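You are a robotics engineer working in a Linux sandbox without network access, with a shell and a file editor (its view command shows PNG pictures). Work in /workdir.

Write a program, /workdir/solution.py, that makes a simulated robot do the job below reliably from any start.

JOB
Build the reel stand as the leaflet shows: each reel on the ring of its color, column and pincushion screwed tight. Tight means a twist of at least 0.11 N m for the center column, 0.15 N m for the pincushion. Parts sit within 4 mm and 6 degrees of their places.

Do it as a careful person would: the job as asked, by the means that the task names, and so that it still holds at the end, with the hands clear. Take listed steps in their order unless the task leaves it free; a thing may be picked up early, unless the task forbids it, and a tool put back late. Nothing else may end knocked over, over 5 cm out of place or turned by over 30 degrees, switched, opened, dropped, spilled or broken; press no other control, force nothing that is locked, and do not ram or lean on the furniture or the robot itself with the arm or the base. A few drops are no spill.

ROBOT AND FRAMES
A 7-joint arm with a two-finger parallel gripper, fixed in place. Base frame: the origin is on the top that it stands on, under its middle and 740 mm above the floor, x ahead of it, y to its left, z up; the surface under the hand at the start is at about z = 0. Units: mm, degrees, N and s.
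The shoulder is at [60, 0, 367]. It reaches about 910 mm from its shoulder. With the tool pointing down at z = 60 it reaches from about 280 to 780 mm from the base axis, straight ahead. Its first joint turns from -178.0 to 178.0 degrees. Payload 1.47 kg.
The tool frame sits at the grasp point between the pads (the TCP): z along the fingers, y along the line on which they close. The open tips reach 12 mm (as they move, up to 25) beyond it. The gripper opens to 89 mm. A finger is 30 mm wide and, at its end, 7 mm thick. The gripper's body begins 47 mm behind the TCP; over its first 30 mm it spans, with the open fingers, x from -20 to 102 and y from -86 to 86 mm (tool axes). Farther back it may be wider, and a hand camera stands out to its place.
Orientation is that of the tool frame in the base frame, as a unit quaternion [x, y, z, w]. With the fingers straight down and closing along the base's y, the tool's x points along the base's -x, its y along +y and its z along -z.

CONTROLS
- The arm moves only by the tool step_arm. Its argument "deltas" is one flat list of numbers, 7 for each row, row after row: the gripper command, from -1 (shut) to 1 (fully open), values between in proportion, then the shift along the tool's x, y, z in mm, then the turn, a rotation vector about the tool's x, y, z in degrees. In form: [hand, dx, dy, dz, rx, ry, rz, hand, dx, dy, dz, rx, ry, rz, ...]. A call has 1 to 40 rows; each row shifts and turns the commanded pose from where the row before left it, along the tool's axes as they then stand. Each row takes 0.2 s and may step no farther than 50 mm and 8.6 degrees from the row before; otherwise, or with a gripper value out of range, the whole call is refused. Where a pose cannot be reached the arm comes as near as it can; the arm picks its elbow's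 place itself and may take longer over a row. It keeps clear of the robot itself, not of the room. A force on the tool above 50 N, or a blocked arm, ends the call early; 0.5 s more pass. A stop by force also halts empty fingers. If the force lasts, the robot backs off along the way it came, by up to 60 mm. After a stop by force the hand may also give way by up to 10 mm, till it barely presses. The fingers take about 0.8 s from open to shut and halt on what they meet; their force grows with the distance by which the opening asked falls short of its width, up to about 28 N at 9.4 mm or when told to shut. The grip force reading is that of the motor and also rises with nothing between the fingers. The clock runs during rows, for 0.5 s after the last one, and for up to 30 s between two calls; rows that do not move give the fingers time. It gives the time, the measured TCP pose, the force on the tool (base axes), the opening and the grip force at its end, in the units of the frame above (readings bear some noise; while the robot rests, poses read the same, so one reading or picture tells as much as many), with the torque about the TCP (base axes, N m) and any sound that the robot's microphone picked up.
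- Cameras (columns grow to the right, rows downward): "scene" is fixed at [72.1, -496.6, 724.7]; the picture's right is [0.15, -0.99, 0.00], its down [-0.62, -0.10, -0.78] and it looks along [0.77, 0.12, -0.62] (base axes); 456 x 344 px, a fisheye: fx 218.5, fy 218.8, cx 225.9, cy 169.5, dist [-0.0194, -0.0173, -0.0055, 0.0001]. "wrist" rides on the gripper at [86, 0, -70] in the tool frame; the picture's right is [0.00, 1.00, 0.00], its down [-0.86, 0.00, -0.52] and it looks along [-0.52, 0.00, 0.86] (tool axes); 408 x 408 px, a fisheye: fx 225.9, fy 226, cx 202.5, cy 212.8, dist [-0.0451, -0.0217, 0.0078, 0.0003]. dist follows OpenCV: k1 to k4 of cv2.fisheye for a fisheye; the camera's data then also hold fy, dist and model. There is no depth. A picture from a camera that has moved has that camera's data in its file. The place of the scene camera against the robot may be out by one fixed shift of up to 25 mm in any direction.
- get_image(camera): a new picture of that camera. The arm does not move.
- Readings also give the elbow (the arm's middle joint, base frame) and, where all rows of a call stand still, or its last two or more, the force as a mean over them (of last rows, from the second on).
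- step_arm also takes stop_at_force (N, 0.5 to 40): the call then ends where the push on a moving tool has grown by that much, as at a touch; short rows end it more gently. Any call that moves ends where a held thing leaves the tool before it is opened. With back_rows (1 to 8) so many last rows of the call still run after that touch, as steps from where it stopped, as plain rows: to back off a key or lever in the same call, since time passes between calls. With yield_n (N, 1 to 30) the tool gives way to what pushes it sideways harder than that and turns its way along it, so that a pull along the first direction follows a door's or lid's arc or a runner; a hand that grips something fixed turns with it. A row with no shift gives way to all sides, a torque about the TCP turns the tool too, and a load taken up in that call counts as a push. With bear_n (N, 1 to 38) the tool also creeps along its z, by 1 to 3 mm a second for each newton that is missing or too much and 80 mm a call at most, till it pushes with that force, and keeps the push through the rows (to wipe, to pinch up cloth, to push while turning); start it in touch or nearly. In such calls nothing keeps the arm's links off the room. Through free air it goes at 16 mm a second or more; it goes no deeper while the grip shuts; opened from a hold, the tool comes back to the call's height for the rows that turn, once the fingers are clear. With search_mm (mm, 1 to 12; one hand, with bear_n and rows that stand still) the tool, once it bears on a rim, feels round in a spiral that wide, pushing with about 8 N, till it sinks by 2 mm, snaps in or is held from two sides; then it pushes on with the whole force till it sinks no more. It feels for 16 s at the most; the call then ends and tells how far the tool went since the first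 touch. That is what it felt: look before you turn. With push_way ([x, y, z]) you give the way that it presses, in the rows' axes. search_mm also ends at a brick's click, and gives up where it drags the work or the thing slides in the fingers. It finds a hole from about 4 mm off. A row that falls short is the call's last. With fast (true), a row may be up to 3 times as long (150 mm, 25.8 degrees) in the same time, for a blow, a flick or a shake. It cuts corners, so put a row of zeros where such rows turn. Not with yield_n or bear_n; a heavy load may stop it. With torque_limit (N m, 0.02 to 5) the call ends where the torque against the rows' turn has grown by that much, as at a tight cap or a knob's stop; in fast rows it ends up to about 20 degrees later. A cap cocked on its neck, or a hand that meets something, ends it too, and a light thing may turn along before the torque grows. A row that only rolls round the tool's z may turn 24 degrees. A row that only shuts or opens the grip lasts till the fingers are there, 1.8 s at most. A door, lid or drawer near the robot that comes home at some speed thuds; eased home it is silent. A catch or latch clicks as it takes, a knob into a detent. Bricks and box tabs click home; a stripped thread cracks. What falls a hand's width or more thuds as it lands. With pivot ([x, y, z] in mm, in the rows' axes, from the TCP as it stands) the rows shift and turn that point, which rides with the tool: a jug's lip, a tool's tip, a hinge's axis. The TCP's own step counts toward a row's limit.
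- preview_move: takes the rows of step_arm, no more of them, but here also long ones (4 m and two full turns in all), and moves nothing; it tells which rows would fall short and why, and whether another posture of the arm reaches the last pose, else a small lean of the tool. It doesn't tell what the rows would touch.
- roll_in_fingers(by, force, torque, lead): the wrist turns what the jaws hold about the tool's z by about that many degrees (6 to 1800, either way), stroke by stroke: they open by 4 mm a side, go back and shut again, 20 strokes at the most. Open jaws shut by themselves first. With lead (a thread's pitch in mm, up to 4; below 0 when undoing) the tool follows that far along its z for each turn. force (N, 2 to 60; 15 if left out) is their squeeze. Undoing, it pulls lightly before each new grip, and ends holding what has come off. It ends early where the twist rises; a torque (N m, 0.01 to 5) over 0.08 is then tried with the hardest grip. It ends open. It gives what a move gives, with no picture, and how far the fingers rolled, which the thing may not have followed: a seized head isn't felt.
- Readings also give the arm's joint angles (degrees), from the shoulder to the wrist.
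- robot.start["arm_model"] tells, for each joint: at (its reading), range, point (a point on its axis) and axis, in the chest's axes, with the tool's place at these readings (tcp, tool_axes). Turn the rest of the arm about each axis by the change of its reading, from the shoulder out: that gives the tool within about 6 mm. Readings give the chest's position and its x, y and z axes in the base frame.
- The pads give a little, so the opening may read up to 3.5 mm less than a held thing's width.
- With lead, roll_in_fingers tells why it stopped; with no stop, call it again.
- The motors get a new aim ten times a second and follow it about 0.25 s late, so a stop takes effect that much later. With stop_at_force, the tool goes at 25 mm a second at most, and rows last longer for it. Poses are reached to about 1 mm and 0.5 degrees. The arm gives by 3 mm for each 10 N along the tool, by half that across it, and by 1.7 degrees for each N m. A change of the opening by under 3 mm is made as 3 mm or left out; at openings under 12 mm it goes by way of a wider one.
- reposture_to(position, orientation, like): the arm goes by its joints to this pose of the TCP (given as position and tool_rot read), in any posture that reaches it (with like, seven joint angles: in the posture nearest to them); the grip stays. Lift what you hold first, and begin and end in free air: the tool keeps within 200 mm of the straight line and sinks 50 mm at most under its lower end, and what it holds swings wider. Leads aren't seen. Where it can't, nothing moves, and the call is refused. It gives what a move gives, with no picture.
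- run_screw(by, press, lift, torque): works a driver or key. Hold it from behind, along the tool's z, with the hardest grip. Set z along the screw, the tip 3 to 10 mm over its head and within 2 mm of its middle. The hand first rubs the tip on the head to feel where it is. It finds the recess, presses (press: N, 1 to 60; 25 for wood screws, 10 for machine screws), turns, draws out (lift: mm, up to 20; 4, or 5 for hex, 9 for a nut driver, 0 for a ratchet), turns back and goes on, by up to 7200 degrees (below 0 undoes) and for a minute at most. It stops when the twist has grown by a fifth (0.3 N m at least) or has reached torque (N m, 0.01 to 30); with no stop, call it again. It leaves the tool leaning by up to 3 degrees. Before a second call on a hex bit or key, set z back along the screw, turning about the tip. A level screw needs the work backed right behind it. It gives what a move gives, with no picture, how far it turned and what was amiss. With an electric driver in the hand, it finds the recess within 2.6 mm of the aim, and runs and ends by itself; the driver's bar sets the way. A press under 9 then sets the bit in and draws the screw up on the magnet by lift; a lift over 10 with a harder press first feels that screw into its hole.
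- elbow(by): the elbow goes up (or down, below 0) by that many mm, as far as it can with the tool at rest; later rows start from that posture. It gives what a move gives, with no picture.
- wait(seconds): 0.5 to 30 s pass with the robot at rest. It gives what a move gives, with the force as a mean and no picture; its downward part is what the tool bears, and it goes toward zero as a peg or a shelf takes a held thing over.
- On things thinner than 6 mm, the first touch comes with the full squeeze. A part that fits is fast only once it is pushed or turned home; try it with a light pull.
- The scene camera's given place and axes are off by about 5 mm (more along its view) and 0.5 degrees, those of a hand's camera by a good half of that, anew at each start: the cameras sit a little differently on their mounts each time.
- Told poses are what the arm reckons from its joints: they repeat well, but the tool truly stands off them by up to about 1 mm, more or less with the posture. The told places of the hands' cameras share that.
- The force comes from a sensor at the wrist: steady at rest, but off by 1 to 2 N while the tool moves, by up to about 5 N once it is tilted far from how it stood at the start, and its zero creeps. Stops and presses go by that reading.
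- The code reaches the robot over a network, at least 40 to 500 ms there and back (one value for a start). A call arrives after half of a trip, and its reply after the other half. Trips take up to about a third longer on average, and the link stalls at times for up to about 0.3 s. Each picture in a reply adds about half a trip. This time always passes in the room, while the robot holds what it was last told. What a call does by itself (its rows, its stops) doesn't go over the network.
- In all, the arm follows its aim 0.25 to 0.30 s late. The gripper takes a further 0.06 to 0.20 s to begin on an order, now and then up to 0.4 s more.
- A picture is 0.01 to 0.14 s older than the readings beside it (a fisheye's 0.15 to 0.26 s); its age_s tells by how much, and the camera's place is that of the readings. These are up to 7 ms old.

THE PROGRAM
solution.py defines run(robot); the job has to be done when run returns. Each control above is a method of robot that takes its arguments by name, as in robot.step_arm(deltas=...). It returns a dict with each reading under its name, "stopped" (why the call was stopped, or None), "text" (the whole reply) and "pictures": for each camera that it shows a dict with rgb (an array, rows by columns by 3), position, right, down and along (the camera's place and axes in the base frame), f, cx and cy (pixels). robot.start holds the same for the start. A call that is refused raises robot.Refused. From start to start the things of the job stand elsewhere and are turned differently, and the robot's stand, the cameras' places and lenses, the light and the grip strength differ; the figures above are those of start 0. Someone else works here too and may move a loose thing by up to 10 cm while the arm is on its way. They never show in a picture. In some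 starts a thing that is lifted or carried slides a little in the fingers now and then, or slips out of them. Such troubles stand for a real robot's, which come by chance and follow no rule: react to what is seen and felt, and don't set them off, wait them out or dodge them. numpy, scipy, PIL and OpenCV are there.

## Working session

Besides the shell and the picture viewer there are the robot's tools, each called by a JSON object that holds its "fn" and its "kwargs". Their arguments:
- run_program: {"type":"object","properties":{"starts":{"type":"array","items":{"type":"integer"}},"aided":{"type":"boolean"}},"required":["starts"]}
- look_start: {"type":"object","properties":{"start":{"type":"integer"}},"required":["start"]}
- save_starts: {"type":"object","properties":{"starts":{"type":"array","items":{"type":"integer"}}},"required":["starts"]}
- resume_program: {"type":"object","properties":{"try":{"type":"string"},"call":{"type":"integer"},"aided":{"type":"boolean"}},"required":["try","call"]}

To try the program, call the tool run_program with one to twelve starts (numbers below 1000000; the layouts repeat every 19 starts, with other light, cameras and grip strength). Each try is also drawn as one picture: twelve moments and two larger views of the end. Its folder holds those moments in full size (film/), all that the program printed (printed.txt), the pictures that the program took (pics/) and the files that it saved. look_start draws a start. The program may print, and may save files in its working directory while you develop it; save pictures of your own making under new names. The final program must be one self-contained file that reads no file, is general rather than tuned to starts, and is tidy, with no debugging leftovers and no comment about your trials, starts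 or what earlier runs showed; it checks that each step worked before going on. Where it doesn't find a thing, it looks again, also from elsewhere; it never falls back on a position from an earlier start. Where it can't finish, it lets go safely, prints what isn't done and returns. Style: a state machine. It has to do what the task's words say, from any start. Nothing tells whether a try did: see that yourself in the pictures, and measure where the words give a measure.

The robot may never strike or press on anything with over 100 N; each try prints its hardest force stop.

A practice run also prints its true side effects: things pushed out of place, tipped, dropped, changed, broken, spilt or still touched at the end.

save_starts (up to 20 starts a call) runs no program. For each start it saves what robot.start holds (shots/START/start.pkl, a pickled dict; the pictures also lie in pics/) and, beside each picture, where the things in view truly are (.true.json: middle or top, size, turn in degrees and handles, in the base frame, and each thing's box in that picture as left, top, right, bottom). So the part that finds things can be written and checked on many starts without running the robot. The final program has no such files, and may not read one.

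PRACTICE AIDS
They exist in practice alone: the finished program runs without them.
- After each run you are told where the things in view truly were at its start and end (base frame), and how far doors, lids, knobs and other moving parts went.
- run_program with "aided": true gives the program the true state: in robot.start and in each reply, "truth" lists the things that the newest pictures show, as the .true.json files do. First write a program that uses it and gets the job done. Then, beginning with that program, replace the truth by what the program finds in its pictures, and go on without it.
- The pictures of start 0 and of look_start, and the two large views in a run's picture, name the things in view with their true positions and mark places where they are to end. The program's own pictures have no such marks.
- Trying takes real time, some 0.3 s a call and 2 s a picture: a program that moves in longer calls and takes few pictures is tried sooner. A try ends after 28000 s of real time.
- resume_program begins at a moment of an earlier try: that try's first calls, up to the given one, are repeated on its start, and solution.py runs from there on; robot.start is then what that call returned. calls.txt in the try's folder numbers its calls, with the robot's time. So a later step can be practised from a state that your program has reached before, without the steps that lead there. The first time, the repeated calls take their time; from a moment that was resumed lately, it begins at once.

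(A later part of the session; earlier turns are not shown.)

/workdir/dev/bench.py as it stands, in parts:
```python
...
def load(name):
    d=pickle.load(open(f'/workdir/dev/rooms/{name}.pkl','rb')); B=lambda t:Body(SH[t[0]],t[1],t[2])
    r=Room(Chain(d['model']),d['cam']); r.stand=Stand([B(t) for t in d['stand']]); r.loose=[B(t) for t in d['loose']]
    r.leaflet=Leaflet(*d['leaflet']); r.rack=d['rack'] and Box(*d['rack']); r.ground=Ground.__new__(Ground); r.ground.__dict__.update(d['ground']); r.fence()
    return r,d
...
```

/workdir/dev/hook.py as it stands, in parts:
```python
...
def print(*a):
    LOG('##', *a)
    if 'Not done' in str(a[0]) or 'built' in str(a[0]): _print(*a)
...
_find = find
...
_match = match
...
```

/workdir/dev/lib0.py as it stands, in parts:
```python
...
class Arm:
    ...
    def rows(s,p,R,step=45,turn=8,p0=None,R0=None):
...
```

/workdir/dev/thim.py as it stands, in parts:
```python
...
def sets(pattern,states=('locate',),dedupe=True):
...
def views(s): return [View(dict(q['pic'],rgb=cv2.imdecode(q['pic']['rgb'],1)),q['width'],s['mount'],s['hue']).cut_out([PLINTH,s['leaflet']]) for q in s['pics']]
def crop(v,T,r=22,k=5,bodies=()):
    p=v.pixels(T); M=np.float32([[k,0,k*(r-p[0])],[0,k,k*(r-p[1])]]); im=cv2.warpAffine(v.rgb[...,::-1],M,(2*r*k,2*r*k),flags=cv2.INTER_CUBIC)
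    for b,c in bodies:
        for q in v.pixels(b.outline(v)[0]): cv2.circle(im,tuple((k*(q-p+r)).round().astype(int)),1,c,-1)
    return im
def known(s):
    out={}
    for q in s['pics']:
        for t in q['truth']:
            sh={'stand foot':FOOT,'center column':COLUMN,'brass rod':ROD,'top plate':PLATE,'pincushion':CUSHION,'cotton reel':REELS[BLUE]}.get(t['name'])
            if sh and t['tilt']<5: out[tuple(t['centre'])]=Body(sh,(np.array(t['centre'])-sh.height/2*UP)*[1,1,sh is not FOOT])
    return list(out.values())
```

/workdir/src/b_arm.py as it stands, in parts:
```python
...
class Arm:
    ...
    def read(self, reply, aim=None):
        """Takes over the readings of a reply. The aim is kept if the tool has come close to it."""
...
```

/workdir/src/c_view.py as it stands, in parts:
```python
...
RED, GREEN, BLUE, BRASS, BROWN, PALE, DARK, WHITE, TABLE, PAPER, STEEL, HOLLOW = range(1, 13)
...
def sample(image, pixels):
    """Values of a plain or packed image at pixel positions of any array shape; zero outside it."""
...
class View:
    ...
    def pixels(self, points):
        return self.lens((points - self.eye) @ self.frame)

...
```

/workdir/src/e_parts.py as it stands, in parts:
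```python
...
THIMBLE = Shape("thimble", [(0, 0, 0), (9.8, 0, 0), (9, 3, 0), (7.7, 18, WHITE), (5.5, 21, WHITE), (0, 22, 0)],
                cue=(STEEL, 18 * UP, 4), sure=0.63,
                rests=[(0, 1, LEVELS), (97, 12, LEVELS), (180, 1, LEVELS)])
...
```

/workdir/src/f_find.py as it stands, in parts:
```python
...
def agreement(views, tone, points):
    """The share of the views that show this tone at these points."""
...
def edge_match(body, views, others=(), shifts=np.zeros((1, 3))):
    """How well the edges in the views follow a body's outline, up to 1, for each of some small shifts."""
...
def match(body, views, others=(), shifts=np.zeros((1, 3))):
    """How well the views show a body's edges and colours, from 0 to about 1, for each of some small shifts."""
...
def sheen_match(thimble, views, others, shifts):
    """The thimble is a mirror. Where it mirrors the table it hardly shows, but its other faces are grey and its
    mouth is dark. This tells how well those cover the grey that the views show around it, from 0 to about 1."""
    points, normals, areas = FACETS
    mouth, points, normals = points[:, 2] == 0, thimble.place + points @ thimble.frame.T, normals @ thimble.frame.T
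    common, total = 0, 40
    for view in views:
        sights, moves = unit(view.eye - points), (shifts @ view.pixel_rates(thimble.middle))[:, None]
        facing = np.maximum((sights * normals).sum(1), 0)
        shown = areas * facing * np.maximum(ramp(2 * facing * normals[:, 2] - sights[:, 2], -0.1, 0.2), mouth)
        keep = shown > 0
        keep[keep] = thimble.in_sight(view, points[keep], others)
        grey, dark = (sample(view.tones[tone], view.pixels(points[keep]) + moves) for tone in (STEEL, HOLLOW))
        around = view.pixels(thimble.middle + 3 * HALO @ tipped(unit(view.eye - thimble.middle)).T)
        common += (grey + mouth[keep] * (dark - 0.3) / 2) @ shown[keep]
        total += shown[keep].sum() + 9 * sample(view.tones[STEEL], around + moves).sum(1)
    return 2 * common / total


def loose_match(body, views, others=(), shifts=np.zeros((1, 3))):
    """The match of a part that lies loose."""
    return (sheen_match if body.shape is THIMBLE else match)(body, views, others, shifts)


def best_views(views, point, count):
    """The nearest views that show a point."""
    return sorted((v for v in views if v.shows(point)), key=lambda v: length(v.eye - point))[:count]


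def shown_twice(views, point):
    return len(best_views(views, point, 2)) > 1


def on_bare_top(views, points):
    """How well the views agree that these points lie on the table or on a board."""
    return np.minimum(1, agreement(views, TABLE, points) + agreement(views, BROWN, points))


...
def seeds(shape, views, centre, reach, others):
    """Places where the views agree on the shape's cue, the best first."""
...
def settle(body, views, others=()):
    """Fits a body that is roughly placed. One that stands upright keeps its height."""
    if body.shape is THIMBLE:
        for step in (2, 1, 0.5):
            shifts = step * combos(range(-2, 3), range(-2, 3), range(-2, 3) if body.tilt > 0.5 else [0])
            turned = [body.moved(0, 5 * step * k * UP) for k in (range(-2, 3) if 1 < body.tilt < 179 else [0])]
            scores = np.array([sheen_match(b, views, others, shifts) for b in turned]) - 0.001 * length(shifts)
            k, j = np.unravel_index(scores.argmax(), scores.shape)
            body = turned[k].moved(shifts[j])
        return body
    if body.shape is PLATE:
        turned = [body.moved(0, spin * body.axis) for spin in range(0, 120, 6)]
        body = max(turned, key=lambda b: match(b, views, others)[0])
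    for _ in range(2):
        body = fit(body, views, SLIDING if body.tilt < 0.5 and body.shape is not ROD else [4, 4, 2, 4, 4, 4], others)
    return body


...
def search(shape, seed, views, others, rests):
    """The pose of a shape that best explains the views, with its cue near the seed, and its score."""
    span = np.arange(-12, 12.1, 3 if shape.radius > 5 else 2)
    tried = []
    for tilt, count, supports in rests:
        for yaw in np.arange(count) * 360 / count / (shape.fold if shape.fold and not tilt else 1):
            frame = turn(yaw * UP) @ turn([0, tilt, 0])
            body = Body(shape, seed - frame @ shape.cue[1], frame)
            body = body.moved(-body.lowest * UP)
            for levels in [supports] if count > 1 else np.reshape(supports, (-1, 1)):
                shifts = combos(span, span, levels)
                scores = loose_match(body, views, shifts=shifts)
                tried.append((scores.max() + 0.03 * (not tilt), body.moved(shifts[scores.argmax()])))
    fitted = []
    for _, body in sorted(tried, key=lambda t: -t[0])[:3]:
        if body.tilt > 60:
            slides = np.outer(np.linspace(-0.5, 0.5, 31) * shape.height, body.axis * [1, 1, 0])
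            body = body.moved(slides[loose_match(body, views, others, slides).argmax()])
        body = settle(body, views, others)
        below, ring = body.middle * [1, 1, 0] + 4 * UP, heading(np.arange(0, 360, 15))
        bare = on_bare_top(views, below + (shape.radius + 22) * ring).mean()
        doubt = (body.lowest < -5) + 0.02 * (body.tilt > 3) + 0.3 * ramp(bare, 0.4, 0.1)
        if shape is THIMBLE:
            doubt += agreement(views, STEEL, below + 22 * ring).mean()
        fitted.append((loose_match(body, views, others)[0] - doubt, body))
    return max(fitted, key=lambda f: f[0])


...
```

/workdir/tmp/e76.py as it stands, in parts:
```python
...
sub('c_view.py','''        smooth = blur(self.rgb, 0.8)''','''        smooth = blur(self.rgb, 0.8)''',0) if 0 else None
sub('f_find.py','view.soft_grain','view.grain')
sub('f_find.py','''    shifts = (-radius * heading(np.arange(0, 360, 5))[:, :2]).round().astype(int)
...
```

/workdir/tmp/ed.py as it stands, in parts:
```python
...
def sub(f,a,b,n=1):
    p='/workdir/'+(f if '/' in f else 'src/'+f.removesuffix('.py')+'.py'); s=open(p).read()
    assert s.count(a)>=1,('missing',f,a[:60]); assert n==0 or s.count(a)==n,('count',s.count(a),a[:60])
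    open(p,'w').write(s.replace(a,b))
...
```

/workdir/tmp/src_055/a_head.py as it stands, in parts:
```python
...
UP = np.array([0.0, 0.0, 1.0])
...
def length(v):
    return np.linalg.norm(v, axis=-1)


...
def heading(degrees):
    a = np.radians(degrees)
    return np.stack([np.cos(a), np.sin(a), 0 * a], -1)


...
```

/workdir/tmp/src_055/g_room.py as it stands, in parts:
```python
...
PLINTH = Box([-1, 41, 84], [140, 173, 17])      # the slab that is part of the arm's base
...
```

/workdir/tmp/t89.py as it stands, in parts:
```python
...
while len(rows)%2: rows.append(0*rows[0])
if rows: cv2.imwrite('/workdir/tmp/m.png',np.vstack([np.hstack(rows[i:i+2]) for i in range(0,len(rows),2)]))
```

```bash
cd /workdir && cat dev/thim.py tmp/t90.py tmp/t91.py && cat dev/hook.py
```

```text
exec(open('/workdir/dev/replay.py').read())
def sets(pattern,states=('locate',),dedupe=True):
    for f in sorted(glob.glob(f'/workdir/tmp/thim/{pattern}.pkl')):
        d=pickle.load(open(f,'rb')); seen=set()
        for s in d['sets']:
            if s['state'] not in states or not s['truth'] or s['drift']>1.5: continue
            s.update(mount=d['mount'],hue=d['hue'],leaflet=Leaflet(*d['leaflet']),T=np.array(s['truth']['centre']))
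            p=s['pics'][0]['pic']; e,a=np.array(p['position']),np.array(p['along'])
            s['aim']=aim(s); key=(tuple(s['T']),tuple((s['aim']/30).round()))
            if dedupe and key in seen: continue
            seen.add(key); yield s
def aim(s):
    A=[];b=[]
    for q in s['pics']:
        p=q['pic']; F=np.array([p[k] for k in('right','down','along')]).T; w=F@(SIGHT@CAMERA_FRAME); M=np.eye(3)-np.outer(w,w); A.append(M); b.append(M@p['position'])
    A.append(0.05*np.outer(UP,UP)); b.append(0.05*15*UP)
    return np.linalg.lstsq(np.vstack(A),np.hstack(b),rcond=None)[0]
def views(s): return [View(dict(q['pic'],rgb=cv2.imdecode(q['pic']['rgb'],1)),q['width'],s['mount'],s['hue']).cut_out([PLINTH,s['leaflet']]) for q in s['pics']]
def crop(v,T,r=22,k=5,bodies=()):
    p=v.pixels(T); M=np.float32([[k,0,k*(r-p[0])],[0,k,k*(r-p[1])]]); im=cv2.warpAffine(v.rgb[...,::-1],M,(2*r*k,2*r*k),flags=cv2.INTER_CUBIC)
    for b,c in bodies:
        for q in v.pixels(b.outline(v)[0]): cv2.circle(im,tuple((k*(q-p+r)).round().astype(int)),1,c,-1)
    return im
def known(s):
    out={}
    for q in s['pics']:
        for t in q['truth']:
            sh={'stand foot':FOOT,'center column':COLUMN,'brass rod':ROD,'top plate':PLATE,'pincushion':CUSHION,'cotton reel':REELS[BLUE]}.get(t['name'])
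            if sh and t['tilt']<5: out[tuple(t['centre'])]=Body(sh,(np.array(t['centre'])-sh.height/2*UP)*[1,1,sh is not FOOT])
    return list(out.values())
exec(open('/workdir/dev/thim.py').read())
half=int(sys.argv[1]); R=[]
for i,s in enumerate(s for s in sets('0*',('locate','seek','survey')) if len(s['pics'])>=3):
    if i%2!=half: continue
    V=views(s); O=known(s); reach={'locate':130,'seek':300,'survey':500}[s['state']]; c=s['aim']*[1,1,0]
    inside=abs(s['T']-c)[:2].max()<reach-15 and shown_twice(V,s['T'])
    t0=time.process_time(); F=_find(THIMBLE,V,c,reach,O+[PLINTH,s['leaflet']],2 if s['state']=='seek' else 1)
    R.append(dict(run=s['run'],a=s['a'],state=s['state'],inside=inside,T=s['T'],tilt=s['truth']['tilt'],near=length((s['T']-c)[:2]),found=[(float(sc),b.middle,b.tilt) for sc,b in F],cpu=time.process_time()-t0))
pickle.dump(R,open(f'/workdir/tmp/r90_{half}.pkl','wb'))
import pickle,numpy as np,sys
R=pickle.load(open('/workdir/tmp/r90_0.pkl','rb'))+pickle.load(open('/workdir/tmp/r90_1.pkl','rb')); L=np.linalg.norm
for st in ('survey','seek','locate'):
    S=[r for r in R if r['state']==st]; hit=lambda r,f:L((f[1]-r['T'])[:2])<12
    I=[r for r in S if r['inside']]; ts=[max([f[0] for f in r['found'] if hit(r,f)],default=0) for r in I]
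    fs=[max([f[0] for f in r['found'] if not hit(r,f)],default=0) for r in S]
    top=[r for r in I if r['found'] and hit(r,r['found'][0])]
    print(st,len(S),'inside',len(I),'top',len(top),'true',np.percentile(ts,[0,5,10,25,50]).round(2),'false',np.percentile(fs,[50,90,97,100]).round(2),'cls wrong',sum(round(r['found'][0][2]/90)!=round(r['tilt']/90) for r in top),
      'err',np.percentile([L((r['found'][0][1]-r['T'])[:2]) for r in top],[50,90,99]).round(1),'cpu',round(np.mean([r['cpu'] for r in S]),1))
    if len(sys.argv)>1:
        for r,t in zip(I,ts):
            if t<float(sys.argv[1]) or not hit(r,r['found'][0]) or st=='locate' and (round(r['found'][0][2]/90)!=round(r['tilt']/90) or L((r['found'][0][1]-r['T'])[:2])>2.5): print('   ',r['run'],r['a'],r['T'],r['tilt'],round(r['near']),'true %.2f'%t,[(round(f[0],2),f[1].round().astype(int).tolist(),round(f[2])) for f in r['found'][:1]])


# ================= dev hook =================
HELD = []; RESUME = None
import copy, pickle, time, traceback, sys, os
np.set_printoptions(precision=1, suppress=True, linewidth=200)
class Spy:
    def __init__(s, robot):
        s.r, s.start, s.Refused, s.rec, s.truth, s.t, s.n = robot, robot.start, robot.Refused, [], robot.start.get('truth'), 0, 0
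    def __getattr__(s, name):
        f = getattr(s.r, name)
        def call(**k):
            try: o = f(**k)
            except s.Refused as e:
                s.rec.append((name, str(e))); LOG('   REFUSED', name, str(e)[:80]); raise
            s.n += 1; s.t = o.get('t', s.t); r = dict(o)
            if o.get('pictures'):
                s.truth = o.get('truth'); r['pictures'] = {c: dict(p, rgb=cv2.imencode('.png', p['rgb'])[1]) for c, p in o['pictures'].items()}
            if o.get('stopped'): LOG('   stop', name, o['stopped'][:70], np.array(o['position']), np.array(o['contact_force']), np.round(o['wrist_torque'], 2).tolist(), o['width'])
            for l in o.get('text', '').split('\n'):
                if 'sound' in l or 'heard' in l or 'rolled' in l: LOG('   ', l[:160])
            s.rec.append((name, r)); return o
        return call
LINES = []
def LOG(*a):
    LINES.append(' '.join(f'{x:.2f}' if isinstance(x, float) else str(x) for x in a))
    if os.environ.get('ECHO'): sys.__stdout__.write(LINES[-1] + '\n')
TN = {'foot': 'stand foot', 'centre column': 'center column', 'rod': 'brass rod', 'thimble': 'thimble', 'top plate': 'top plate', 'pincushion': 'pincushion'}
def vs_truth(spy, b):
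    L = [t for t in spy.truth or [] if t['name'] == TN.get(b.shape.name, 'cotton reel')]
    if not L: return ''
    c = b.middle + 7.5 * UP * (b.shape is FOOT); t = min(L, key=lambda t: length(c - t['centre']))
    return f"T{c - t['centre']} tilt {b.tilt:.0f}/{t['tilt']}"
def in_tool(spy, arm, b):
    L = [t for t in spy.truth or [] if t['name'] == TN.get(b.shape.name, 'cotton reel')]
    if not L: return ''
    t = min(L, key=lambda t: length(b.middle - t['centre'])); return (t['centre'] - arm.place) @ arm.frame
_print = print
def print(*a):
    LOG('##', *a)
    if 'Not done' in str(a[0]) or 'built' in str(a[0]): _print(*a)
class Dev(Job):
    def run(self):
        state = self.resumed() if RESUME else self.find_foot
        while state:
            LOG(f'[{self.robot.n} {self.robot.t:.0f}s]', state.__name__, self.steps[0].name if self.steps else '')
            try: state = state()
            except Exception as trouble:
                if not isinstance(trouble, (Trouble, self.robot.Refused)): LOG(traceback.format_exc()); _print(traceback.format_exc()[-500:])
                state = None if state == self.park else self.note(trouble)
        print(f"Not done: {', '.join(step.name for step in self.steps)}." if self.steps else "The reel stand is built.")
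    def resumed(self):
        d, r = RESUME, self.room; SH = {s.name: s for s in [FOOT, COLUMN, ROD, THIMBLE, PLATE, CUSHION, *REELS.values()]}; B = lambda t: Body(SH[t[0]], t[1], t[2])
        r.stand = Stand([B(t) for t in d['stand']]); r.loose = [B(t) for t in d['loose']] + [B(t) for t in d.get('extra', [])]
        r.leaflet = Leaflet(*d['leaflet']); r.rack = d['rack'] and Box(*d['rack']); r.ground = Ground.__new__(Ground); r.ground.__dict__.update(d['ground']); r.fence()
        self.hue = d.get('hue', np.array([.135, -.24])); self.mount, self.floor, self.steps = d['mount'], CRUISE, self.steps[-d['left']:]; LOG('  mount', np.round(self.mount, 2).tolist())
        self.arm.hand = float(np.clip(2 * self.arm.width / OPEN - 1, -1, 1))
        if 'prepare' in d: exec(d['prepare'], globals(), dict(self=self))
        if d.get('held'): self.held, self.arm.hand = Body(self.step.shape, *d['held']), -1.0
        if d.get('only'): self.steps = self.steps[:d['only']]
        return getattr(self, d.get('state', 'begin_step'))
    def measure_foot(self):
        r = Job.measure_foot(self); LOG('  hue', self.hue.round(2).tolist()); LOG('  mount', np.round(self.mount, 2).tolist(), len(self.views), vs_truth(self.robot, self.room.stand.foot), [(l.front, round(l.yaw)) for l in self.room.screens[1:]]); return r
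    def survey(self):
        r = Job.survey(self); LOG('  loose', [(b.shape.name[:4], b.middle.round().astype(int).tolist(), round(b.tilt)) for b in self.room.loose]); return r
    def pick(self):
        LOG('  part', self.part.middle, vs_truth(self.robot, self.part))
        r = Job.pick(self)
        if self.held: LOG('  held', self.held.middle, round(angle(self.held.axis, -UP), 1), 'w', self.arm.width, 'purpose', self.purpose, self.arm.joints.round())
        else: LOG('## DRAG')
        return r
    def refit_held(self, view):
        h = self.held; p = Job.refit_held(self, view); tt = in_tool(self.robot, self.arm, p)
        HELD.append((self.robot.n, self.step.name, h.place, h.frame, self.mount, 1))
        if len(tt) and length(tt - h.middle) > 2.3: LOG('## SLID', (tt - h.middle).round().astype(int), 'left %.0f' % length(tt - self.held.middle))
        elif len(tt) and length(tt - self.held.middle) > 2.3: LOG('## BADFIT', (tt - self.held.middle).round().astype(int))
        LOG('  inhand', self.held.middle - h.middle, turn_between(np.eye(3), self.held.frame @ h.frame.T), 'm', float(match(p, [view])[0]), vs_truth(self.robot, p)); return p
    def refit_stand(self, views, others=()):
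        s = self.room.stand; ok = Job.refit_stand(self, views, others); n = self.room.stand
        LOG('  stand', (n.middle - s.middle)[:2], round(turn_between(s.foot.frame, n.foot.frame)[2], 1), 'm', float(match(n, views, [*others, *self.room.loose])[0]), ok, vs_truth(self.robot, n.foot)); return ok
    def refit_rods(self, views):
        Job.refit_rods(self, views); R = [r for r in self.room.stand.parts if r.shape is ROD]
        if R: LOG('  rods', *[f'{(r.top - r.place)[:2]} {vs_truth(self.robot, r)}' for r in R])
    def gauge(self, goal):
        h = self.held; Job.gauge(self, goal); LOG('## GAUGE', (self.held.place - h.place).round(1))
    def lower(self, goal, mouth):
        Job.lower(self, goal, mouth); LOG('  lower: mouth', mouth[:2], 'above', float(self.held.carried(self.arm.place, self.arm.frame).place[2] - self.step.rest))
    def let_go(self):
        LOG('  letgo', self.held.carried(self.arm.place, self.arm.frame).place if self.held else '', self.arm.joints.round()); Job.let_go(self)
_find = find
def find(shape, *a, **k):
    r = _find(shape, *a, **k); LOG('   find', shape.name, [(round(float(s), 2), b.middle.round().astype(int).tolist(), round(b.tilt)) for s, b in r[:3]]); return r
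_match = match
def match(body, views, *a, **k):
    r = _match(body, views, *a, **k); f = sys._getframe(1).f_code.co_name
    if f in ('pick', 'check', 'review', 'refit_loose') and len(r) == 1: LOG('   match', f, body.shape.name, float(r[0]))
    return r
def run(robot):
    if RESUME: robot.start.update(arm_model=RESUME['model'], pictures={'scene': {'position': RESUME['cam']}})
    spy = Spy(robot); t0 = time.process_time()
    try: (Dropper if DROPS else Dev)(spy).run()
    except Exception:
        LOG(traceback.format_exc()); _print(traceback.format_exc()[-700:])
    LOG('cpu', round(time.process_time() - t0))
    if not os.environ.get('REPLAY'):
        open('log.txt', 'w').write('\n'.join(LINES) + '\n'); pickle.dump((robot.start, spy.rec), open('rec.pkl', 'wb')); pickle.dump(HELD, open('held.pkl', 'wb'))
DROPS = None
class Dropper(Dev):
    def survey(self):
        r = Dev.survey(self); self.steps = [s for s in self.steps if s.name in DROPS['steps']]; self.left = DROPS['n']
        self.rng = np.random.default_rng(int(abs(self.mount[0]) * 1e6)); return r
    def insert(self):
        if not self.left: return Dev.insert(self)
        arm, room, foot = self.arm, self.room, self.room.stand.foot
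        for _ in range(200):
            p = foot.place + foot.frame @ [self.rng.uniform(-100, 170), self.rng.uniform(-330, 330), 0]
            if not 330 < length(p[:2]) < 650 or room.leaflet.gap(p + 100 * UP) < 70: continue
            yaws = np.arange(0, 360, 30.); F = tool_frame(yaws, 0 * yaws); P = np.tile(p + (170 + self.held.place[2] * .5) * UP, (12, 1))
            J, c = room.postures(P, F, arm.joints); c = np.where(room.hand_clearance(P, F, OPEN) > 25, c, np.inf); k = c.argmin()
            if c[k] < 3: break
        way = unit(np.cross(UP, p - SHOULDER)) * self.rng.choice([-1, 1])
        self.go(P[k], F[k], J[k]); arm.move(arm.place - 30 * way)
        arm.hand = float(2 * (self.step.width + 12) / OPEN - 1); arm.follow([(arm.place + 80 * way, arm.aim[1])], self.rng.uniform(20, 45)); arm.grip(0)
        self.left -= 1; LOG('## DROP', p[:2].round(), 'after', self.step.failures, 'failures'); self.step.failures = 0; room.failed = []
        raise Trouble('dropped on purpose')
```

```bash
cd /workdir && export OMP_NUM_THREADS=1 && cat > tmp/t92.py <<'EOF'
exec(open('/workdir/dev/thim.py').read())
R=pickle.load(open('/workdir/tmp/r90_0.pkl','rb'))+pickle.load(open('/workdir/tmp/r90_1.pkl','rb'))
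want={}
for r in R:
    for f in r['found'][:1]:
        if length((f[1]-r['T'])[:2])>12 and f[0]>0.58: want[(r['run'],r['a'])]=(f,r['state'])
print(len(want)); rows=[]
keys=sorted(want)[::max(1,len(want)//24)][:24]
for s in sets('0*',('locate','seek','survey')):
    if (s['run'],s['a']) not in keys: continue
    f,st=want[(s['run'],s['a'])]; V=best_views(views(s),f[1],4)
    ims=[crop(v,f[1],r=20,k=3) for v in V]+[np.zeros((120,120,3),np.uint8)]*(4-len(V)); im=np.hstack(ims[:3])
    cv2.putText(im,f"{st} {f[0]:.2f} {f[1].round().astype(int).tolist()} {f[2]:.0f} n{len(V)}",(2,12),0,0.42,(0,255,255),1); rows.append(im)
rows+=[np.zeros_like(rows[0])]*(-len(rows)%4)
cv2.imwrite('/workdir/tmp/m.png',np.vstack([np.hstack(rows[i:i+4]) for i in range(0,len(rows),4)]))
EOF
time python3 tmp/t92.py
```

```text
real	0m12.018s
user	0m10.838s
sys	0m0.751s
```

View /workdir/tmp/m.png

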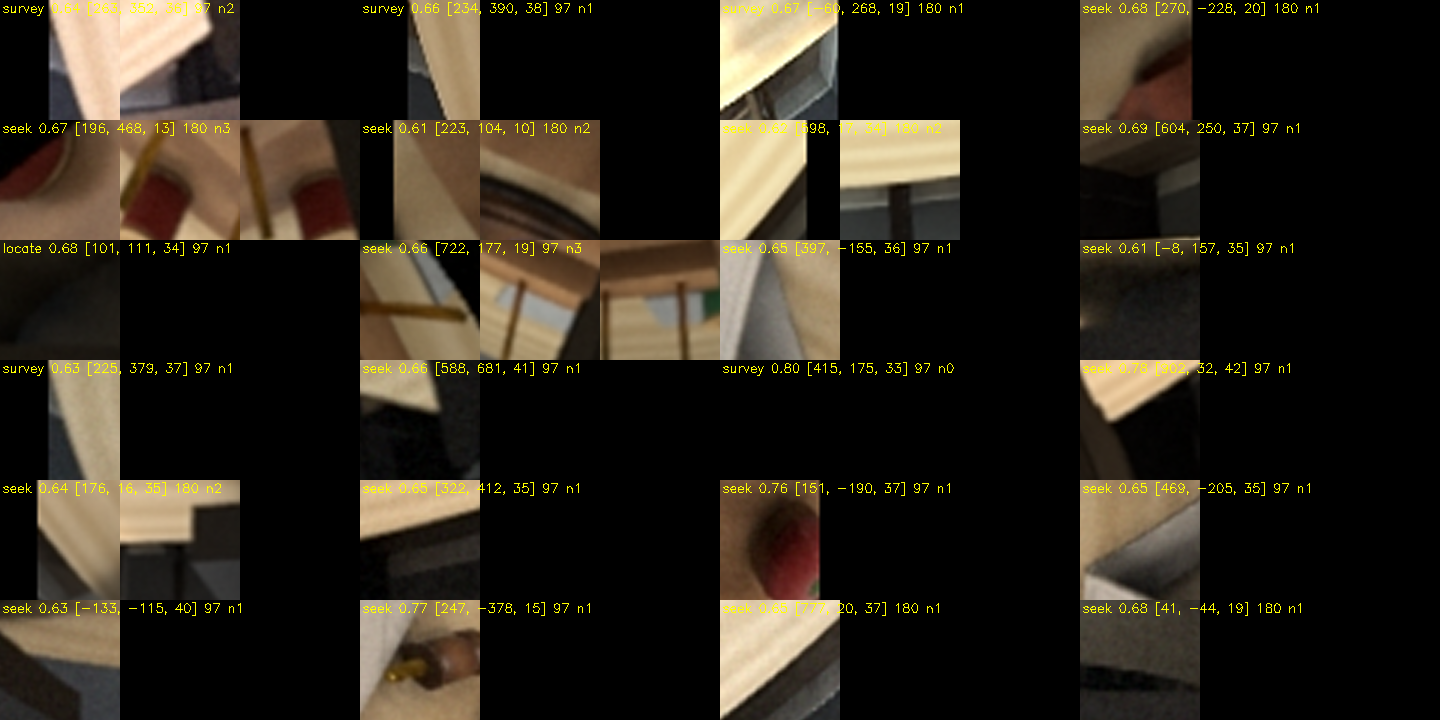

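```bash
cd /workdir/tmp && export OMP_NUM_THREADS=1 && cat > e1.py <<'EOF'
from ed import *
sub('f_find.py','''        total += shown[keep].sum() + 9 * sample(view.tones[STEEL], around + moves).sum(1)
''','''        unseen = 1 - sample(view.usable, around + moves)
        total += shown[keep].sum() + 9 * (sample(view.tones[STEEL], around + moves) + 0.3 * unseen).sum(1)
''',1)
sub('f_find.py','''            doubt += agreement(views, STEEL, below + 22 * ring).mean()
''','''            doubt += agreement(views, STEEL, below + 22 * ring).mean() + 0.25 * (not shown_twice(views, body.middle))
''',1)
EOF
python3 e1.py && cd .. && ./build.sh && cat > tmp/t90.py <<'EOF'
exec(open('/workdir/dev/thim.py').read())
half=int(sys.argv[1]); R=[]
def feats(b,V,O):
    W=best_views(V,b.middle,4); below,ring=b.middle*[1,1,0]+4*UP,heading(np.arange(0,360,15))
    if not W: return None
    return dict(n=len(W),sheen=sheen_match(b,W,O,np.zeros((1,3)))[0],edge=edge_match(b,W,O)[0],old=_match(b,W,O)[0],each=[sheen_match(b,[v],O,np.zeros((1,3)))[0] for v in W],
      bare=on_bare_top(W,below+32*ring).mean(),bare2=on_bare_top(W,below+20*ring).mean(),steel=agreement(W,STEEL,below+22*ring).mean(),low=b.lowest,frame=b.frame,place=b.place)
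for i,s in enumerate(s for s in sets('0*',('locate','seek','survey')) if len(s['pics'])>=3):
    if i%2!=half: continue
    V=views(s); O=known(s); reach={'locate':130,'seek':300,'survey':500}[s['state']]; c=s['aim']*[1,1,0]
    inside=abs(s['T']-c)[:2].max()<reach-15 and shown_twice(V,s['T'])
    t0=time.process_time(); F=_find(THIMBLE,V,c,reach,O+[PLINTH,s['leaflet']],2 if s['state']=='seek' else 1)
    R.append(dict(run=s['run'],a=s['a'],state=s['state'],inside=inside,T=s['T'],tilt=s['truth']['tilt'],near=length((s['T']-c)[:2]),found=[(float(sc),b.middle,b.tilt,feats(b,V,O)) for sc,b in F],cpu=time.process_time()-t0))
pickle.dump(R,open(f'/workdir/tmp/r90_{half}.pkl','wb'))
EOF
(python3 tmp/t90.py 0 & python3 tmp/t90.py 1; wait); python3 tmp/t91.py
```

```text
Still running in the background as job /tmp/bash_jobs.1000/a5c273f7a931 (pid 7046).
```

```bash
cd /workdir; cat /tmp/bash_jobs.1000/a5c273f7a931/stdout /tmp/bash_jobs.1000/a5c273f7a931/stderr; cat > tmp/t93.py <<'EOF'
import pickle,numpy as np,sys
R=pickle.load(open('/workdir/tmp/r90_0.pkl','rb'))+pickle.load(open('/workdir/tmp/r90_1.pkl','rb')); L=np.linalg.norm
for st in ('survey','seek','locate'):
    for name,sel in (('true up',lambda r,f:L((f[1]-r['T'])[:2])<12 and r['tilt']<20),('true other',lambda r,f:L((f[1]-r['T'])[:2])<12 and r['tilt']>20),('false',lambda r,f:L((f[1]-r['T'])[:2])>12 and f[0]>0.4)):
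        F=[dict(f[3],score=f[0],mn=min(f[3]['each'])) for r in R if r['state']==st for f in r['found'] if f[3] and sel(r,f)]
        if F: print(st,name,len(F),*[f"\n     {k} {np.percentile([f[k] for f in F],[2,10,50,90,98]).round(2)}" for k in ('score','edge','old','mn','bare','bare2','n','low')])
EOF
python3 tmp/t93.py | paste - - - - - - - - - | sed 's/\t */ /g'
```

```text
survey 55 inside 55 top 50 true [0.   0.32 0.52 0.6  0.63] false [0.18 0.48 0.52 0.68] cls wrong 0 err [1.3 2.  2.5] cpu 1.5
seek 232 inside 106 top 89 true [0.   0.   0.42 0.62 0.7 ] false [0.46 0.6  0.68 0.83] cls wrong 0 err [1.  2.2 4.2] cpu 2.6
locate 463 inside 220 top 214 true [0.   0.55 0.61 0.65 0.7 ] false [0.33 0.44 0.48 0.66] cls wrong 0 err [1.1 1.8 3.8] cpu 2.0
survey true up 52  score [0.52 0.58 0.64 0.7  0.7 ]  edge [0.33 0.38 0.43 0.46 0.47]  old [0.38 0.43 0.47 0.54 0.55]  mn [0.   0.   0.28 0.64 0.66]  bare [0.79 0.8  0.86 0.92 0.96]  bare2 [0.72 0.76 0.87 0.96 0.96]  n [3. 3. 4. 4. 4.]  low [8. 8. 8. 8. 8.]
survey false 32  score [0.41 0.41 0.45 0.51 0.58]  edge [-0.1  -0.05  0.06  0.14  0.16]  old [-0.08 -0.04  0.06  0.12  0.14]  mn [-0.02  0.    0.67  0.75  0.76]  bare [0.48 0.6  0.78 0.89 0.92]  bare2 [0.59 0.67 0.8  0.93 0.95]  n [1.  1.  1.5 2.9 4. ]  low [-0.38  0.55 20.45 28.6  31.96]
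seek true up 7  score [0.53 0.56 0.65 0.72 0.72]  edge [0.3  0.32 0.35 0.49 0.52]  old [0.29 0.31 0.44 0.53 0.57]  mn [0.42 0.46 0.58 0.62 0.63]  bare [0.71 0.72 0.8  0.88 0.89]  bare2 [0.64 0.7  0.8  0.92 0.92]  n [2. 2. 3. 3. 3.]  low [0.96 4.8  8.   8.   8.  ]
seek true other 108  score [0.18 0.4  0.7  0.78 0.8 ]  edge [0.09 0.2  0.32 0.51 0.58]  old [0.11 0.19 0.29 0.39 0.47]  mn [0.23 0.45 0.69 0.78 0.81]  bare [0.49 0.68 0.82 0.91 0.95]  bare2 [0.49 0.63 0.78 0.89 0.93]  n [1. 1. 3. 3. 3.]  low [-3.   -1.5   0.75  8.3  31.13]
seek false 335  score [0.4  0.41 0.46 0.57 0.68]  edge [-0.1  -0.03  0.06  0.23  0.31]  old [-0.07 -0.02  0.06  0.17  0.23]  mn [-0.17 -0.05  0.44  0.73  0.79]  bare [0.49 0.59 0.77 0.91 0.95]  bare2 [0.55 0.66 0.8  0.92 0.99]  n [1. 1. 2. 3. 3.]  low [-4.  -1.5  8.5 27.2 31.2]
locate true up 71  score [0.59 0.62 0.68 0.72 0.74]  edge [0.32 0.38 0.42 0.47 0.5 ]  old [0.37 0.41 0.49 0.53 0.57]  mn [0.46 0.52 0.61 0.66 0.69]  bare [0.73 0.78 0.86 0.89 0.96]  bare2 [0.75 0.82 0.88 0.92 0.94]  n [3. 3. 3. 3. 3.]  low [0. 0. 8. 8. 8.]
locate true other 149  score [0.53 0.62 0.74 0.8  0.82]  edge [0.12 0.22 0.3  0.52 0.55]  old [0.15 0.21 0.28 0.4  0.41]  mn [0.38 0.52 0.72 0.78 0.81]  bare [0.48 0.56 0.86 0.91 0.97]  bare2 [0.48 0.59 0.82 0.9  0.94]  n [2. 3. 3. 3. 3.]  low [-1.5 -0.5  1.   8.6 31.2]
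locate false 178  score [0.4  0.41 0.43 0.48 0.58]  edge [-0.11 -0.09 -0.01  0.16  0.22]  old [-0.06 -0.04  0.02  0.14  0.19]  mn [-0.05  0.    0.32  0.47  0.58]  bare [0.66 0.7  0.86 0.93 0.97]  bare2 [0.59 0.73 0.87 0.94 0.97]  n [2. 2. 3. 3. 3.]  low [-2.73  0.   24.2  29.2  33.2 ]
```

```bash
cd /workdir; cat > tmp/t94.py <<'EOF'
import pickle,numpy as np,sys
R=pickle.load(open('/workdir/tmp/r90_0.pkl','rb'))+pickle.load(open('/workdir/tmp/r90_1.pkl','rb')); L=np.linalg.norm
for k in ('edge','old'):
  for w in (0,0.3,0.5,0.8,1.2):
    out=''
    for st in ('survey','seek','locate'):
        S=[r for r in R if r['state']==st]; hit=lambda r,f:L((f[1]-r['T'])[:2])<12; sc=lambda f:(f[0]+w*(f[3][k] if f[3] else 0))/(1+0.4*w)
        I=[r for r in S if r['inside']]; ts=np.array([max([sc(f) for f in r['found'] if hit(r,f)],default=0) for r in I])
        fs=np.array([max([sc(f) for f in r['found'] if not hit(r,f)],default=0) for r in S]); fi=np.array([f for f,r in zip(fs,S) if r['inside']])
        out+=f" | {st} top {(ts>fi).sum()}/{len(I)} t {np.percentile(ts,[5,10,25]).round(2)} f {np.percentile(fs,[50,90,97,100]).round(2)}"
    print(k,w,out)
EOF
python3 tmp/t94.py; python3 tmp/t91.py 0.45 | cut -c1-170
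```

```text
edge 0  | survey top 50/55 t [0.32 0.52 0.6 ] f [0.18 0.48 0.52 0.68] | seek top 89/106 t [0.   0.42 0.62] f [0.46 0.6  0.68 0.83] | locate top 214/220 t [0.55 0.61 0.65] f [0.33 0.44 0.48 0.66]
edge 0.3  | survey top 52/55 t [0.35 0.58 0.65] f [0.15 0.44 0.47 0.6 ] | seek top 94/106 t [0.   0.44 0.65] f [0.42 0.57 0.66 0.88] | locate top 214/220 t [0.56 0.64 0.68] f [0.3  0.41 0.45 0.65]
edge 0.5  | survey top 52/55 t [0.37 0.61 0.68] f [0.13 0.43 0.46 0.56] | seek top 95/106 t [0.   0.44 0.65] f [0.4  0.58 0.65 0.92] | locate top 214/220 t [0.56 0.64 0.7 ] f [0.28 0.38 0.45 0.64]
edge 0.8  | survey top 52/55 t [0.39 0.64 0.71] f [0.1  0.42 0.45 0.5 ] | seek top 96/106 t [0.   0.44 0.66] f [0.38 0.57 0.66 0.96] | locate top 214/220 t [0.56 0.63 0.71] f [0.26 0.36 0.44 0.63]
edge 1.2  | survey top 52/55 t [0.42 0.68 0.75] f [0.07 0.41 0.44 0.44] | seek top 96/106 t [0.   0.44 0.67] f [0.37 0.58 0.67 1.  ] | locate top 214/220 t [0.54 0.63 0.72] f [0.23 0.35 0.43 0.62]
old 0  | survey top 50/55 t [0.32 0.52 0.6 ] f [0.18 0.48 0.52 0.68] | seek top 89/106 t [0.   0.42 0.62] f [0.46 0.6  0.68 0.83] | locate top 214/220 t [0.55 0.61 0.65] f [0.33 0.44 0.48 0.66]
old 0.3  | survey top 52/55 t [0.36 0.6  0.66] f [0.15 0.45 0.48 0.6 ] | seek top 94/106 t [0.   0.43 0.63] f [0.42 0.57 0.64 0.85] | locate top 214/220 t [0.54 0.63 0.69] f [0.31 0.41 0.45 0.64]
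old 0.5  | survey top 52/55 t [0.38 0.63 0.7 ] f [0.13 0.43 0.48 0.56] | seek top 94/106 t [0.   0.43 0.64] f [0.41 0.55 0.63 0.86] | locate top 214/220 t [0.55 0.63 0.69] f [0.29 0.39 0.44 0.63]
old 0.8  | survey top 52/55 t [0.4  0.67 0.74] f [0.11 0.41 0.46 0.5 ] | seek top 95/106 t [0.   0.43 0.65] f [0.38 0.54 0.62 0.87] | locate top 214/220 t [0.55 0.63 0.7 ] f [0.27 0.37 0.43 0.62]
old 1.2  | survey top 52/55 t [0.43 0.72 0.78] f [0.08 0.39 0.44 0.49] | seek top 96/106 t [0.   0.42 0.66] f [0.36 0.53 0.61 0.89] | locate top 214/220 t [0.56 0.62 0.7 ] f [0.26 0.36 0.42 0.6 ]
survey 55 inside 55 top 50 true [0.   0.32 0.52 0.6  0.63] false [0.18 0.48 0.52 0.68] cls wrong 0 err [1.3 2.  2.5] cpu 1.5
    048_start106 39 [153. -89.  19.] 0 265 true 0.00 [(0.26, [480, 271, 9], 97)]
    049_start110 29 [219.  50.  19.] 0 263 true 0.60 [(0.68, [-85, 283, 10], 180)]
    049_start117 40 [158. -94.  19.] 0 263 true 0.46 [(0.5, [367, 154, 40], 180)]
    049_start125 27 [153. -89.  19.] 0 265 true 0.00 [(0.33, [222, -241, 17], 97)]
    048_start88 34 [  50. -237.   19.] 0 242 true 0.00 [(0.45, [362, 101, 29], 97)]
seek 232 inside 106 top 89 true [0.   0.   0.42 0.62 0.7 ] false [0.46 0.6  0.68 0.83] cls wrong 0 err [1.  2.2 4.2] cpu 2.6
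    049_start109 819 [165. 231.  37.] 0 239 true 0.00 [(0.36, [251, -253, 6], 97)]
    058_start154 121 [605.  48.  12.] 98 65 true 0.00 [(0.57, [442, 44, 15], 97)]
    058_start154 282 [605.  48.  12.] 98 256 true 0.00 [(0.58, [364, 115, 20], 180)]
    058_start155 799 [556. 124.  43.] 180 196 true 0.58 [(0.64, [346, -111, 7], 180)]
    058_start158 431 [ 339. -183.    9.] 98 288 true 0.00 [(0.54, [337, -169, 16], 97)]
    058_start159 153 [209. -51.   9.] 96 195 true 0.71 [(0.71, [261, -288, 6], 180)]
    058_start1002 81 [399. 110.  11.] 180 79 true 0.00 [(0.38, [215, -217, 18], 180)]
    058_start1002 883 [392. -68.   9.] 96 201 true 0.00 [(0.39, [237, -159, 37], 180)]
    058_start154 188 [605.  48.  12.] 98 172 true 0.00 [(0.47, [758, -94, 16], 97)]
    058_start154 329 [605.  48.  12.] 98 100 true 0.00 [(0.48, [442, 43, 16], 97)]
    058_start154 1469 [605.  48.  12.] 98 183 true 0.00 [(0.55, [363, 106, 20], 180)]
    058_start155 260 [556. 124.  43.] 180 80 true 0.61 [(0.67, [336, -89, 8], 180)]
    058_start155 279 [556. 124.  43.] 180 214 true 0.47 [(0.51, [609, 91, 29], 97)]
    058_start155 327 [556. 124.  43.] 180 292 true 0.00 [(0.45, [615, 165, 33], 97)]
    058_start155 515 [556. 124.  43.] 180 145 true 0.44 [(0.48, [630, 194, 18], 97)]
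    058_start158 220 [ 216. -329.   17.] 98 221 true 0.59 [(0.66, [255, -404, 8], 97)]
    058_start159 79 [209. -51.   9.] 96 265 true 0.39 [(0.56, [386, -107, 15], 180)]
locate 463 inside 220 top 214 true [0.   0.55 0.61 0.65 0.7 ] false [0.33 0.44 0.48 0.66] cls wrong 0 err [1.1 1.8 3.8] cpu 2.0
    058_start151 452 [ 298. -326.    9.] 97 15 true 0.55 [(0.55, [296, -323, 11], 97)]
    058_start152 580 [ 416. -408.    9.] 96 10 true 0.64 [(0.64, [415, -411, 7], 97)]
    058_start152 617 [ 416. -408.    9.] 96 5 true 0.65 [(0.65, [415, -411, 6], 97)]
    058_start154 158 [605.  48.  12.] 98 80 true 0.00 [(0.38, [447, 44, 16], 97)]
    058_start154 223 [605.  48.  12.] 98 87 true 0.00 [(0.45, [431, -170, 30], 97)]
    058_start155 571 [556. 124.  43.] 180 6 true 0.45 [(0.45, [552, 124, 40], 180)]
    058_start155 2140 [556. 124.  43.] 180 130 true 0.62 [(0.62, [553, 126, 40], 180)]
    058_start157 402 [388.  12.   9.] 98 33 true 0.74 [(0.74, [393, 11, 8], 97)]
    049_start110 730 [219.  50.  19.] 0 1 true 0.63 [(0.63, [217, 51, 19], 0)]
    058_start154 273 [605.  48.  12.] 98 76 true 0.00 [(0.3, [450, 39, 5], 97)]
    058_start154 435 [605.  48.  12.] 98 71 true 0.00 [(0.36, [456, 36, 18], 97)]
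    058_start154 1301 [605.  48.  12.] 98 78 true 0.00 [(0.47, [446, 44, 17], 97)]
    058_start155 469 [556. 124.  43.] 180 76 true 0.69 [(0.69, [554, 123, 40], 180)]
    058_start156 197 [ 758. -623.    9.] 96 96 true 0.68 [(0.68, [753, -616, 7], 97)]
    058_start156 2604 [ 758. -623.    9.] 96 8 true 0.00 [(0.66, [719, -558, 37], 0)]
    058_start158 48 [ 142. -216.   19.] 0 2 true 0.61 [(0.61, [144, -214, 19], 0)]
```

```bash
cd /workdir/tmp && export OMP_NUM_THREADS=1 && cat > e1.py <<'EOF'
from ed import *
sub('f_find.py','''    return (sheen_match if body.shape is THIMBLE else match)(body, views, others, shifts)
''','''    if body.shape is THIMBLE:
        return 0.75 * sheen_match(body, views, others, shifts) + 0.6 * edge_match(body, views, others, shifts)
    return match(body, views, others, shifts)
''',1)
sub('f_find.py','''np.array([sheen_match(b, views, others, shifts) for b in turned])''','''np.array([loose_match(b, views, others, shifts) for b in turned])''',1)
EOF
python3 e1.py && cd .. && ./build.sh && cat > tmp/t95.py <<'EOF'
exec(open('/workdir/dev/thim.py').read())
rows=[]
for run,a in (('048_start106',39),('049_start125',27),('048_start88',34),('049_start117',40),('058_start1002',81),('058_start1002',883),('058_start159',79)):
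  for s in sets(run,('locate','seek','survey')):
    if s['a']!=a: continue
    V=views(s); O=known(s)+[PLINTH,s['leaflet']]; c=s['aim']*[1,1,0]; reach={'locate':130,'seek':300,'survey':500}[s['state']]
    S=seeds(THIMBLE,V,c,reach,O); k=[i for i,p in enumerate(S) if length((p-s['T'])[:2])<14]
    W=best_views(V,s['T'],4); sc,b=search(THIMBLE,s['T']+7*UP,W,O,THIMBLE.rests)
    print(run,a,len(V),len(W),'seed rank',k,len(S),'search',round(sc,2),b.middle,b.tilt)
    rows.append(np.hstack([crop(v,s['T'],r=20,k=3) for v in W]+[np.zeros((120,120,3),np.uint8)]*(4-len(W))+[cv2.resize(cv2.cvtColor(np.uint8(sample(v.tones[STEEL],v.pixels(s['T'])+np.dstack(np.indices((40,40))[::-1])-20.)*255),cv2.COLOR_GRAY2BGR),(120,120)) for v in W]+[np.zeros((120,120,3),np.uint8)]*(4-len(W))))
cv2.imwrite('/workdir/tmp/m.png',np.vstack(rows))
EOF
python3 tmp/t95.py
```

```text
(no output)
```

View /workdir/tmp/m.png

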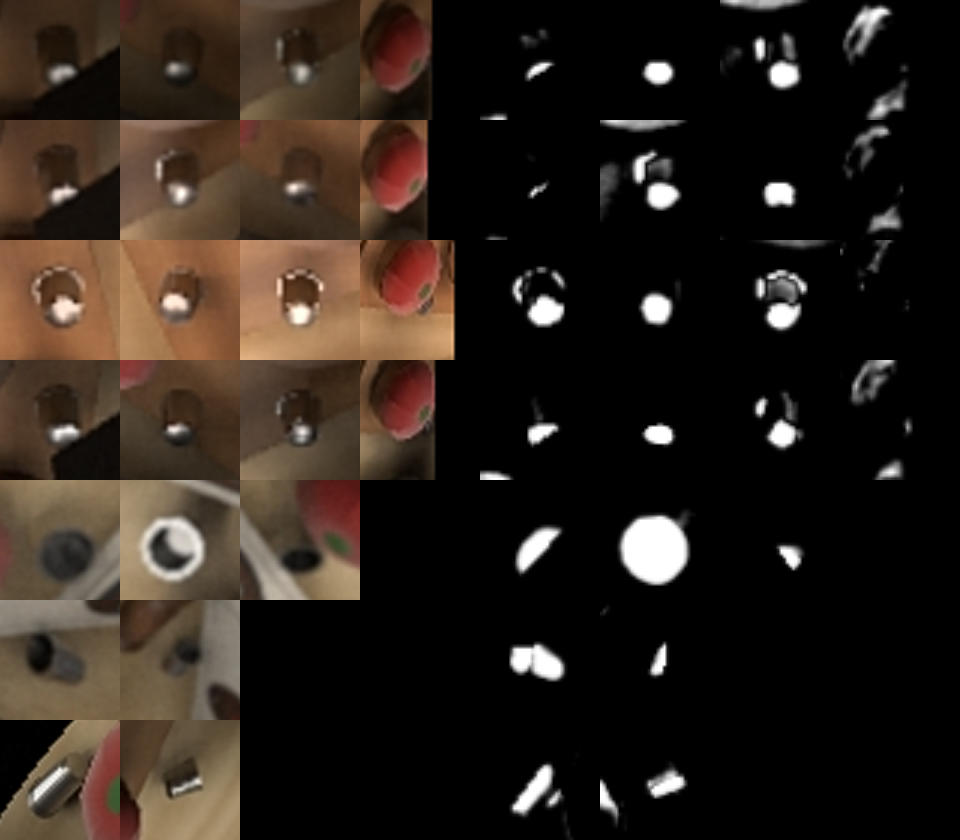

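```bash
cd /workdir; export OMP_NUM_THREADS=1; sed -i 's/^    print(run/    _print(run/' tmp/t95.py; python3 tmp/t95.py
```

```text
048_start106 39 6 4 seed rank [16] 200 search 0.52 [153.  -88.5  19. ] 0.00011459665254114654
049_start125 27 6 4 seed rank [9] 191 search 0.49 [152.5 -88.5  19. ] 0.00011459665254114654
048_start88 34 6 4 seed rank [8] 183 search 0.64 [  51. -236.   19.] 0.00011459665254114654
049_start117 40 6 4 seed rank [0] 192 search 0.55 [158.  -93.5  19. ] 0.00011459665254114654
058_start1002 81 3 3 seed rank [27] 153 search 0.56 [399.5 109.   12. ] 179.99988540334746
058_start1002 883 3 2 seed rank [10, 18] 185 search 0.68 [392.5 -67.    9.5] 96.99999999998593
058_start159 79 3 2 seed rank [1, 19] 178 search 0.46 [208.8 -51.    8.5] 96.99999999998593
```

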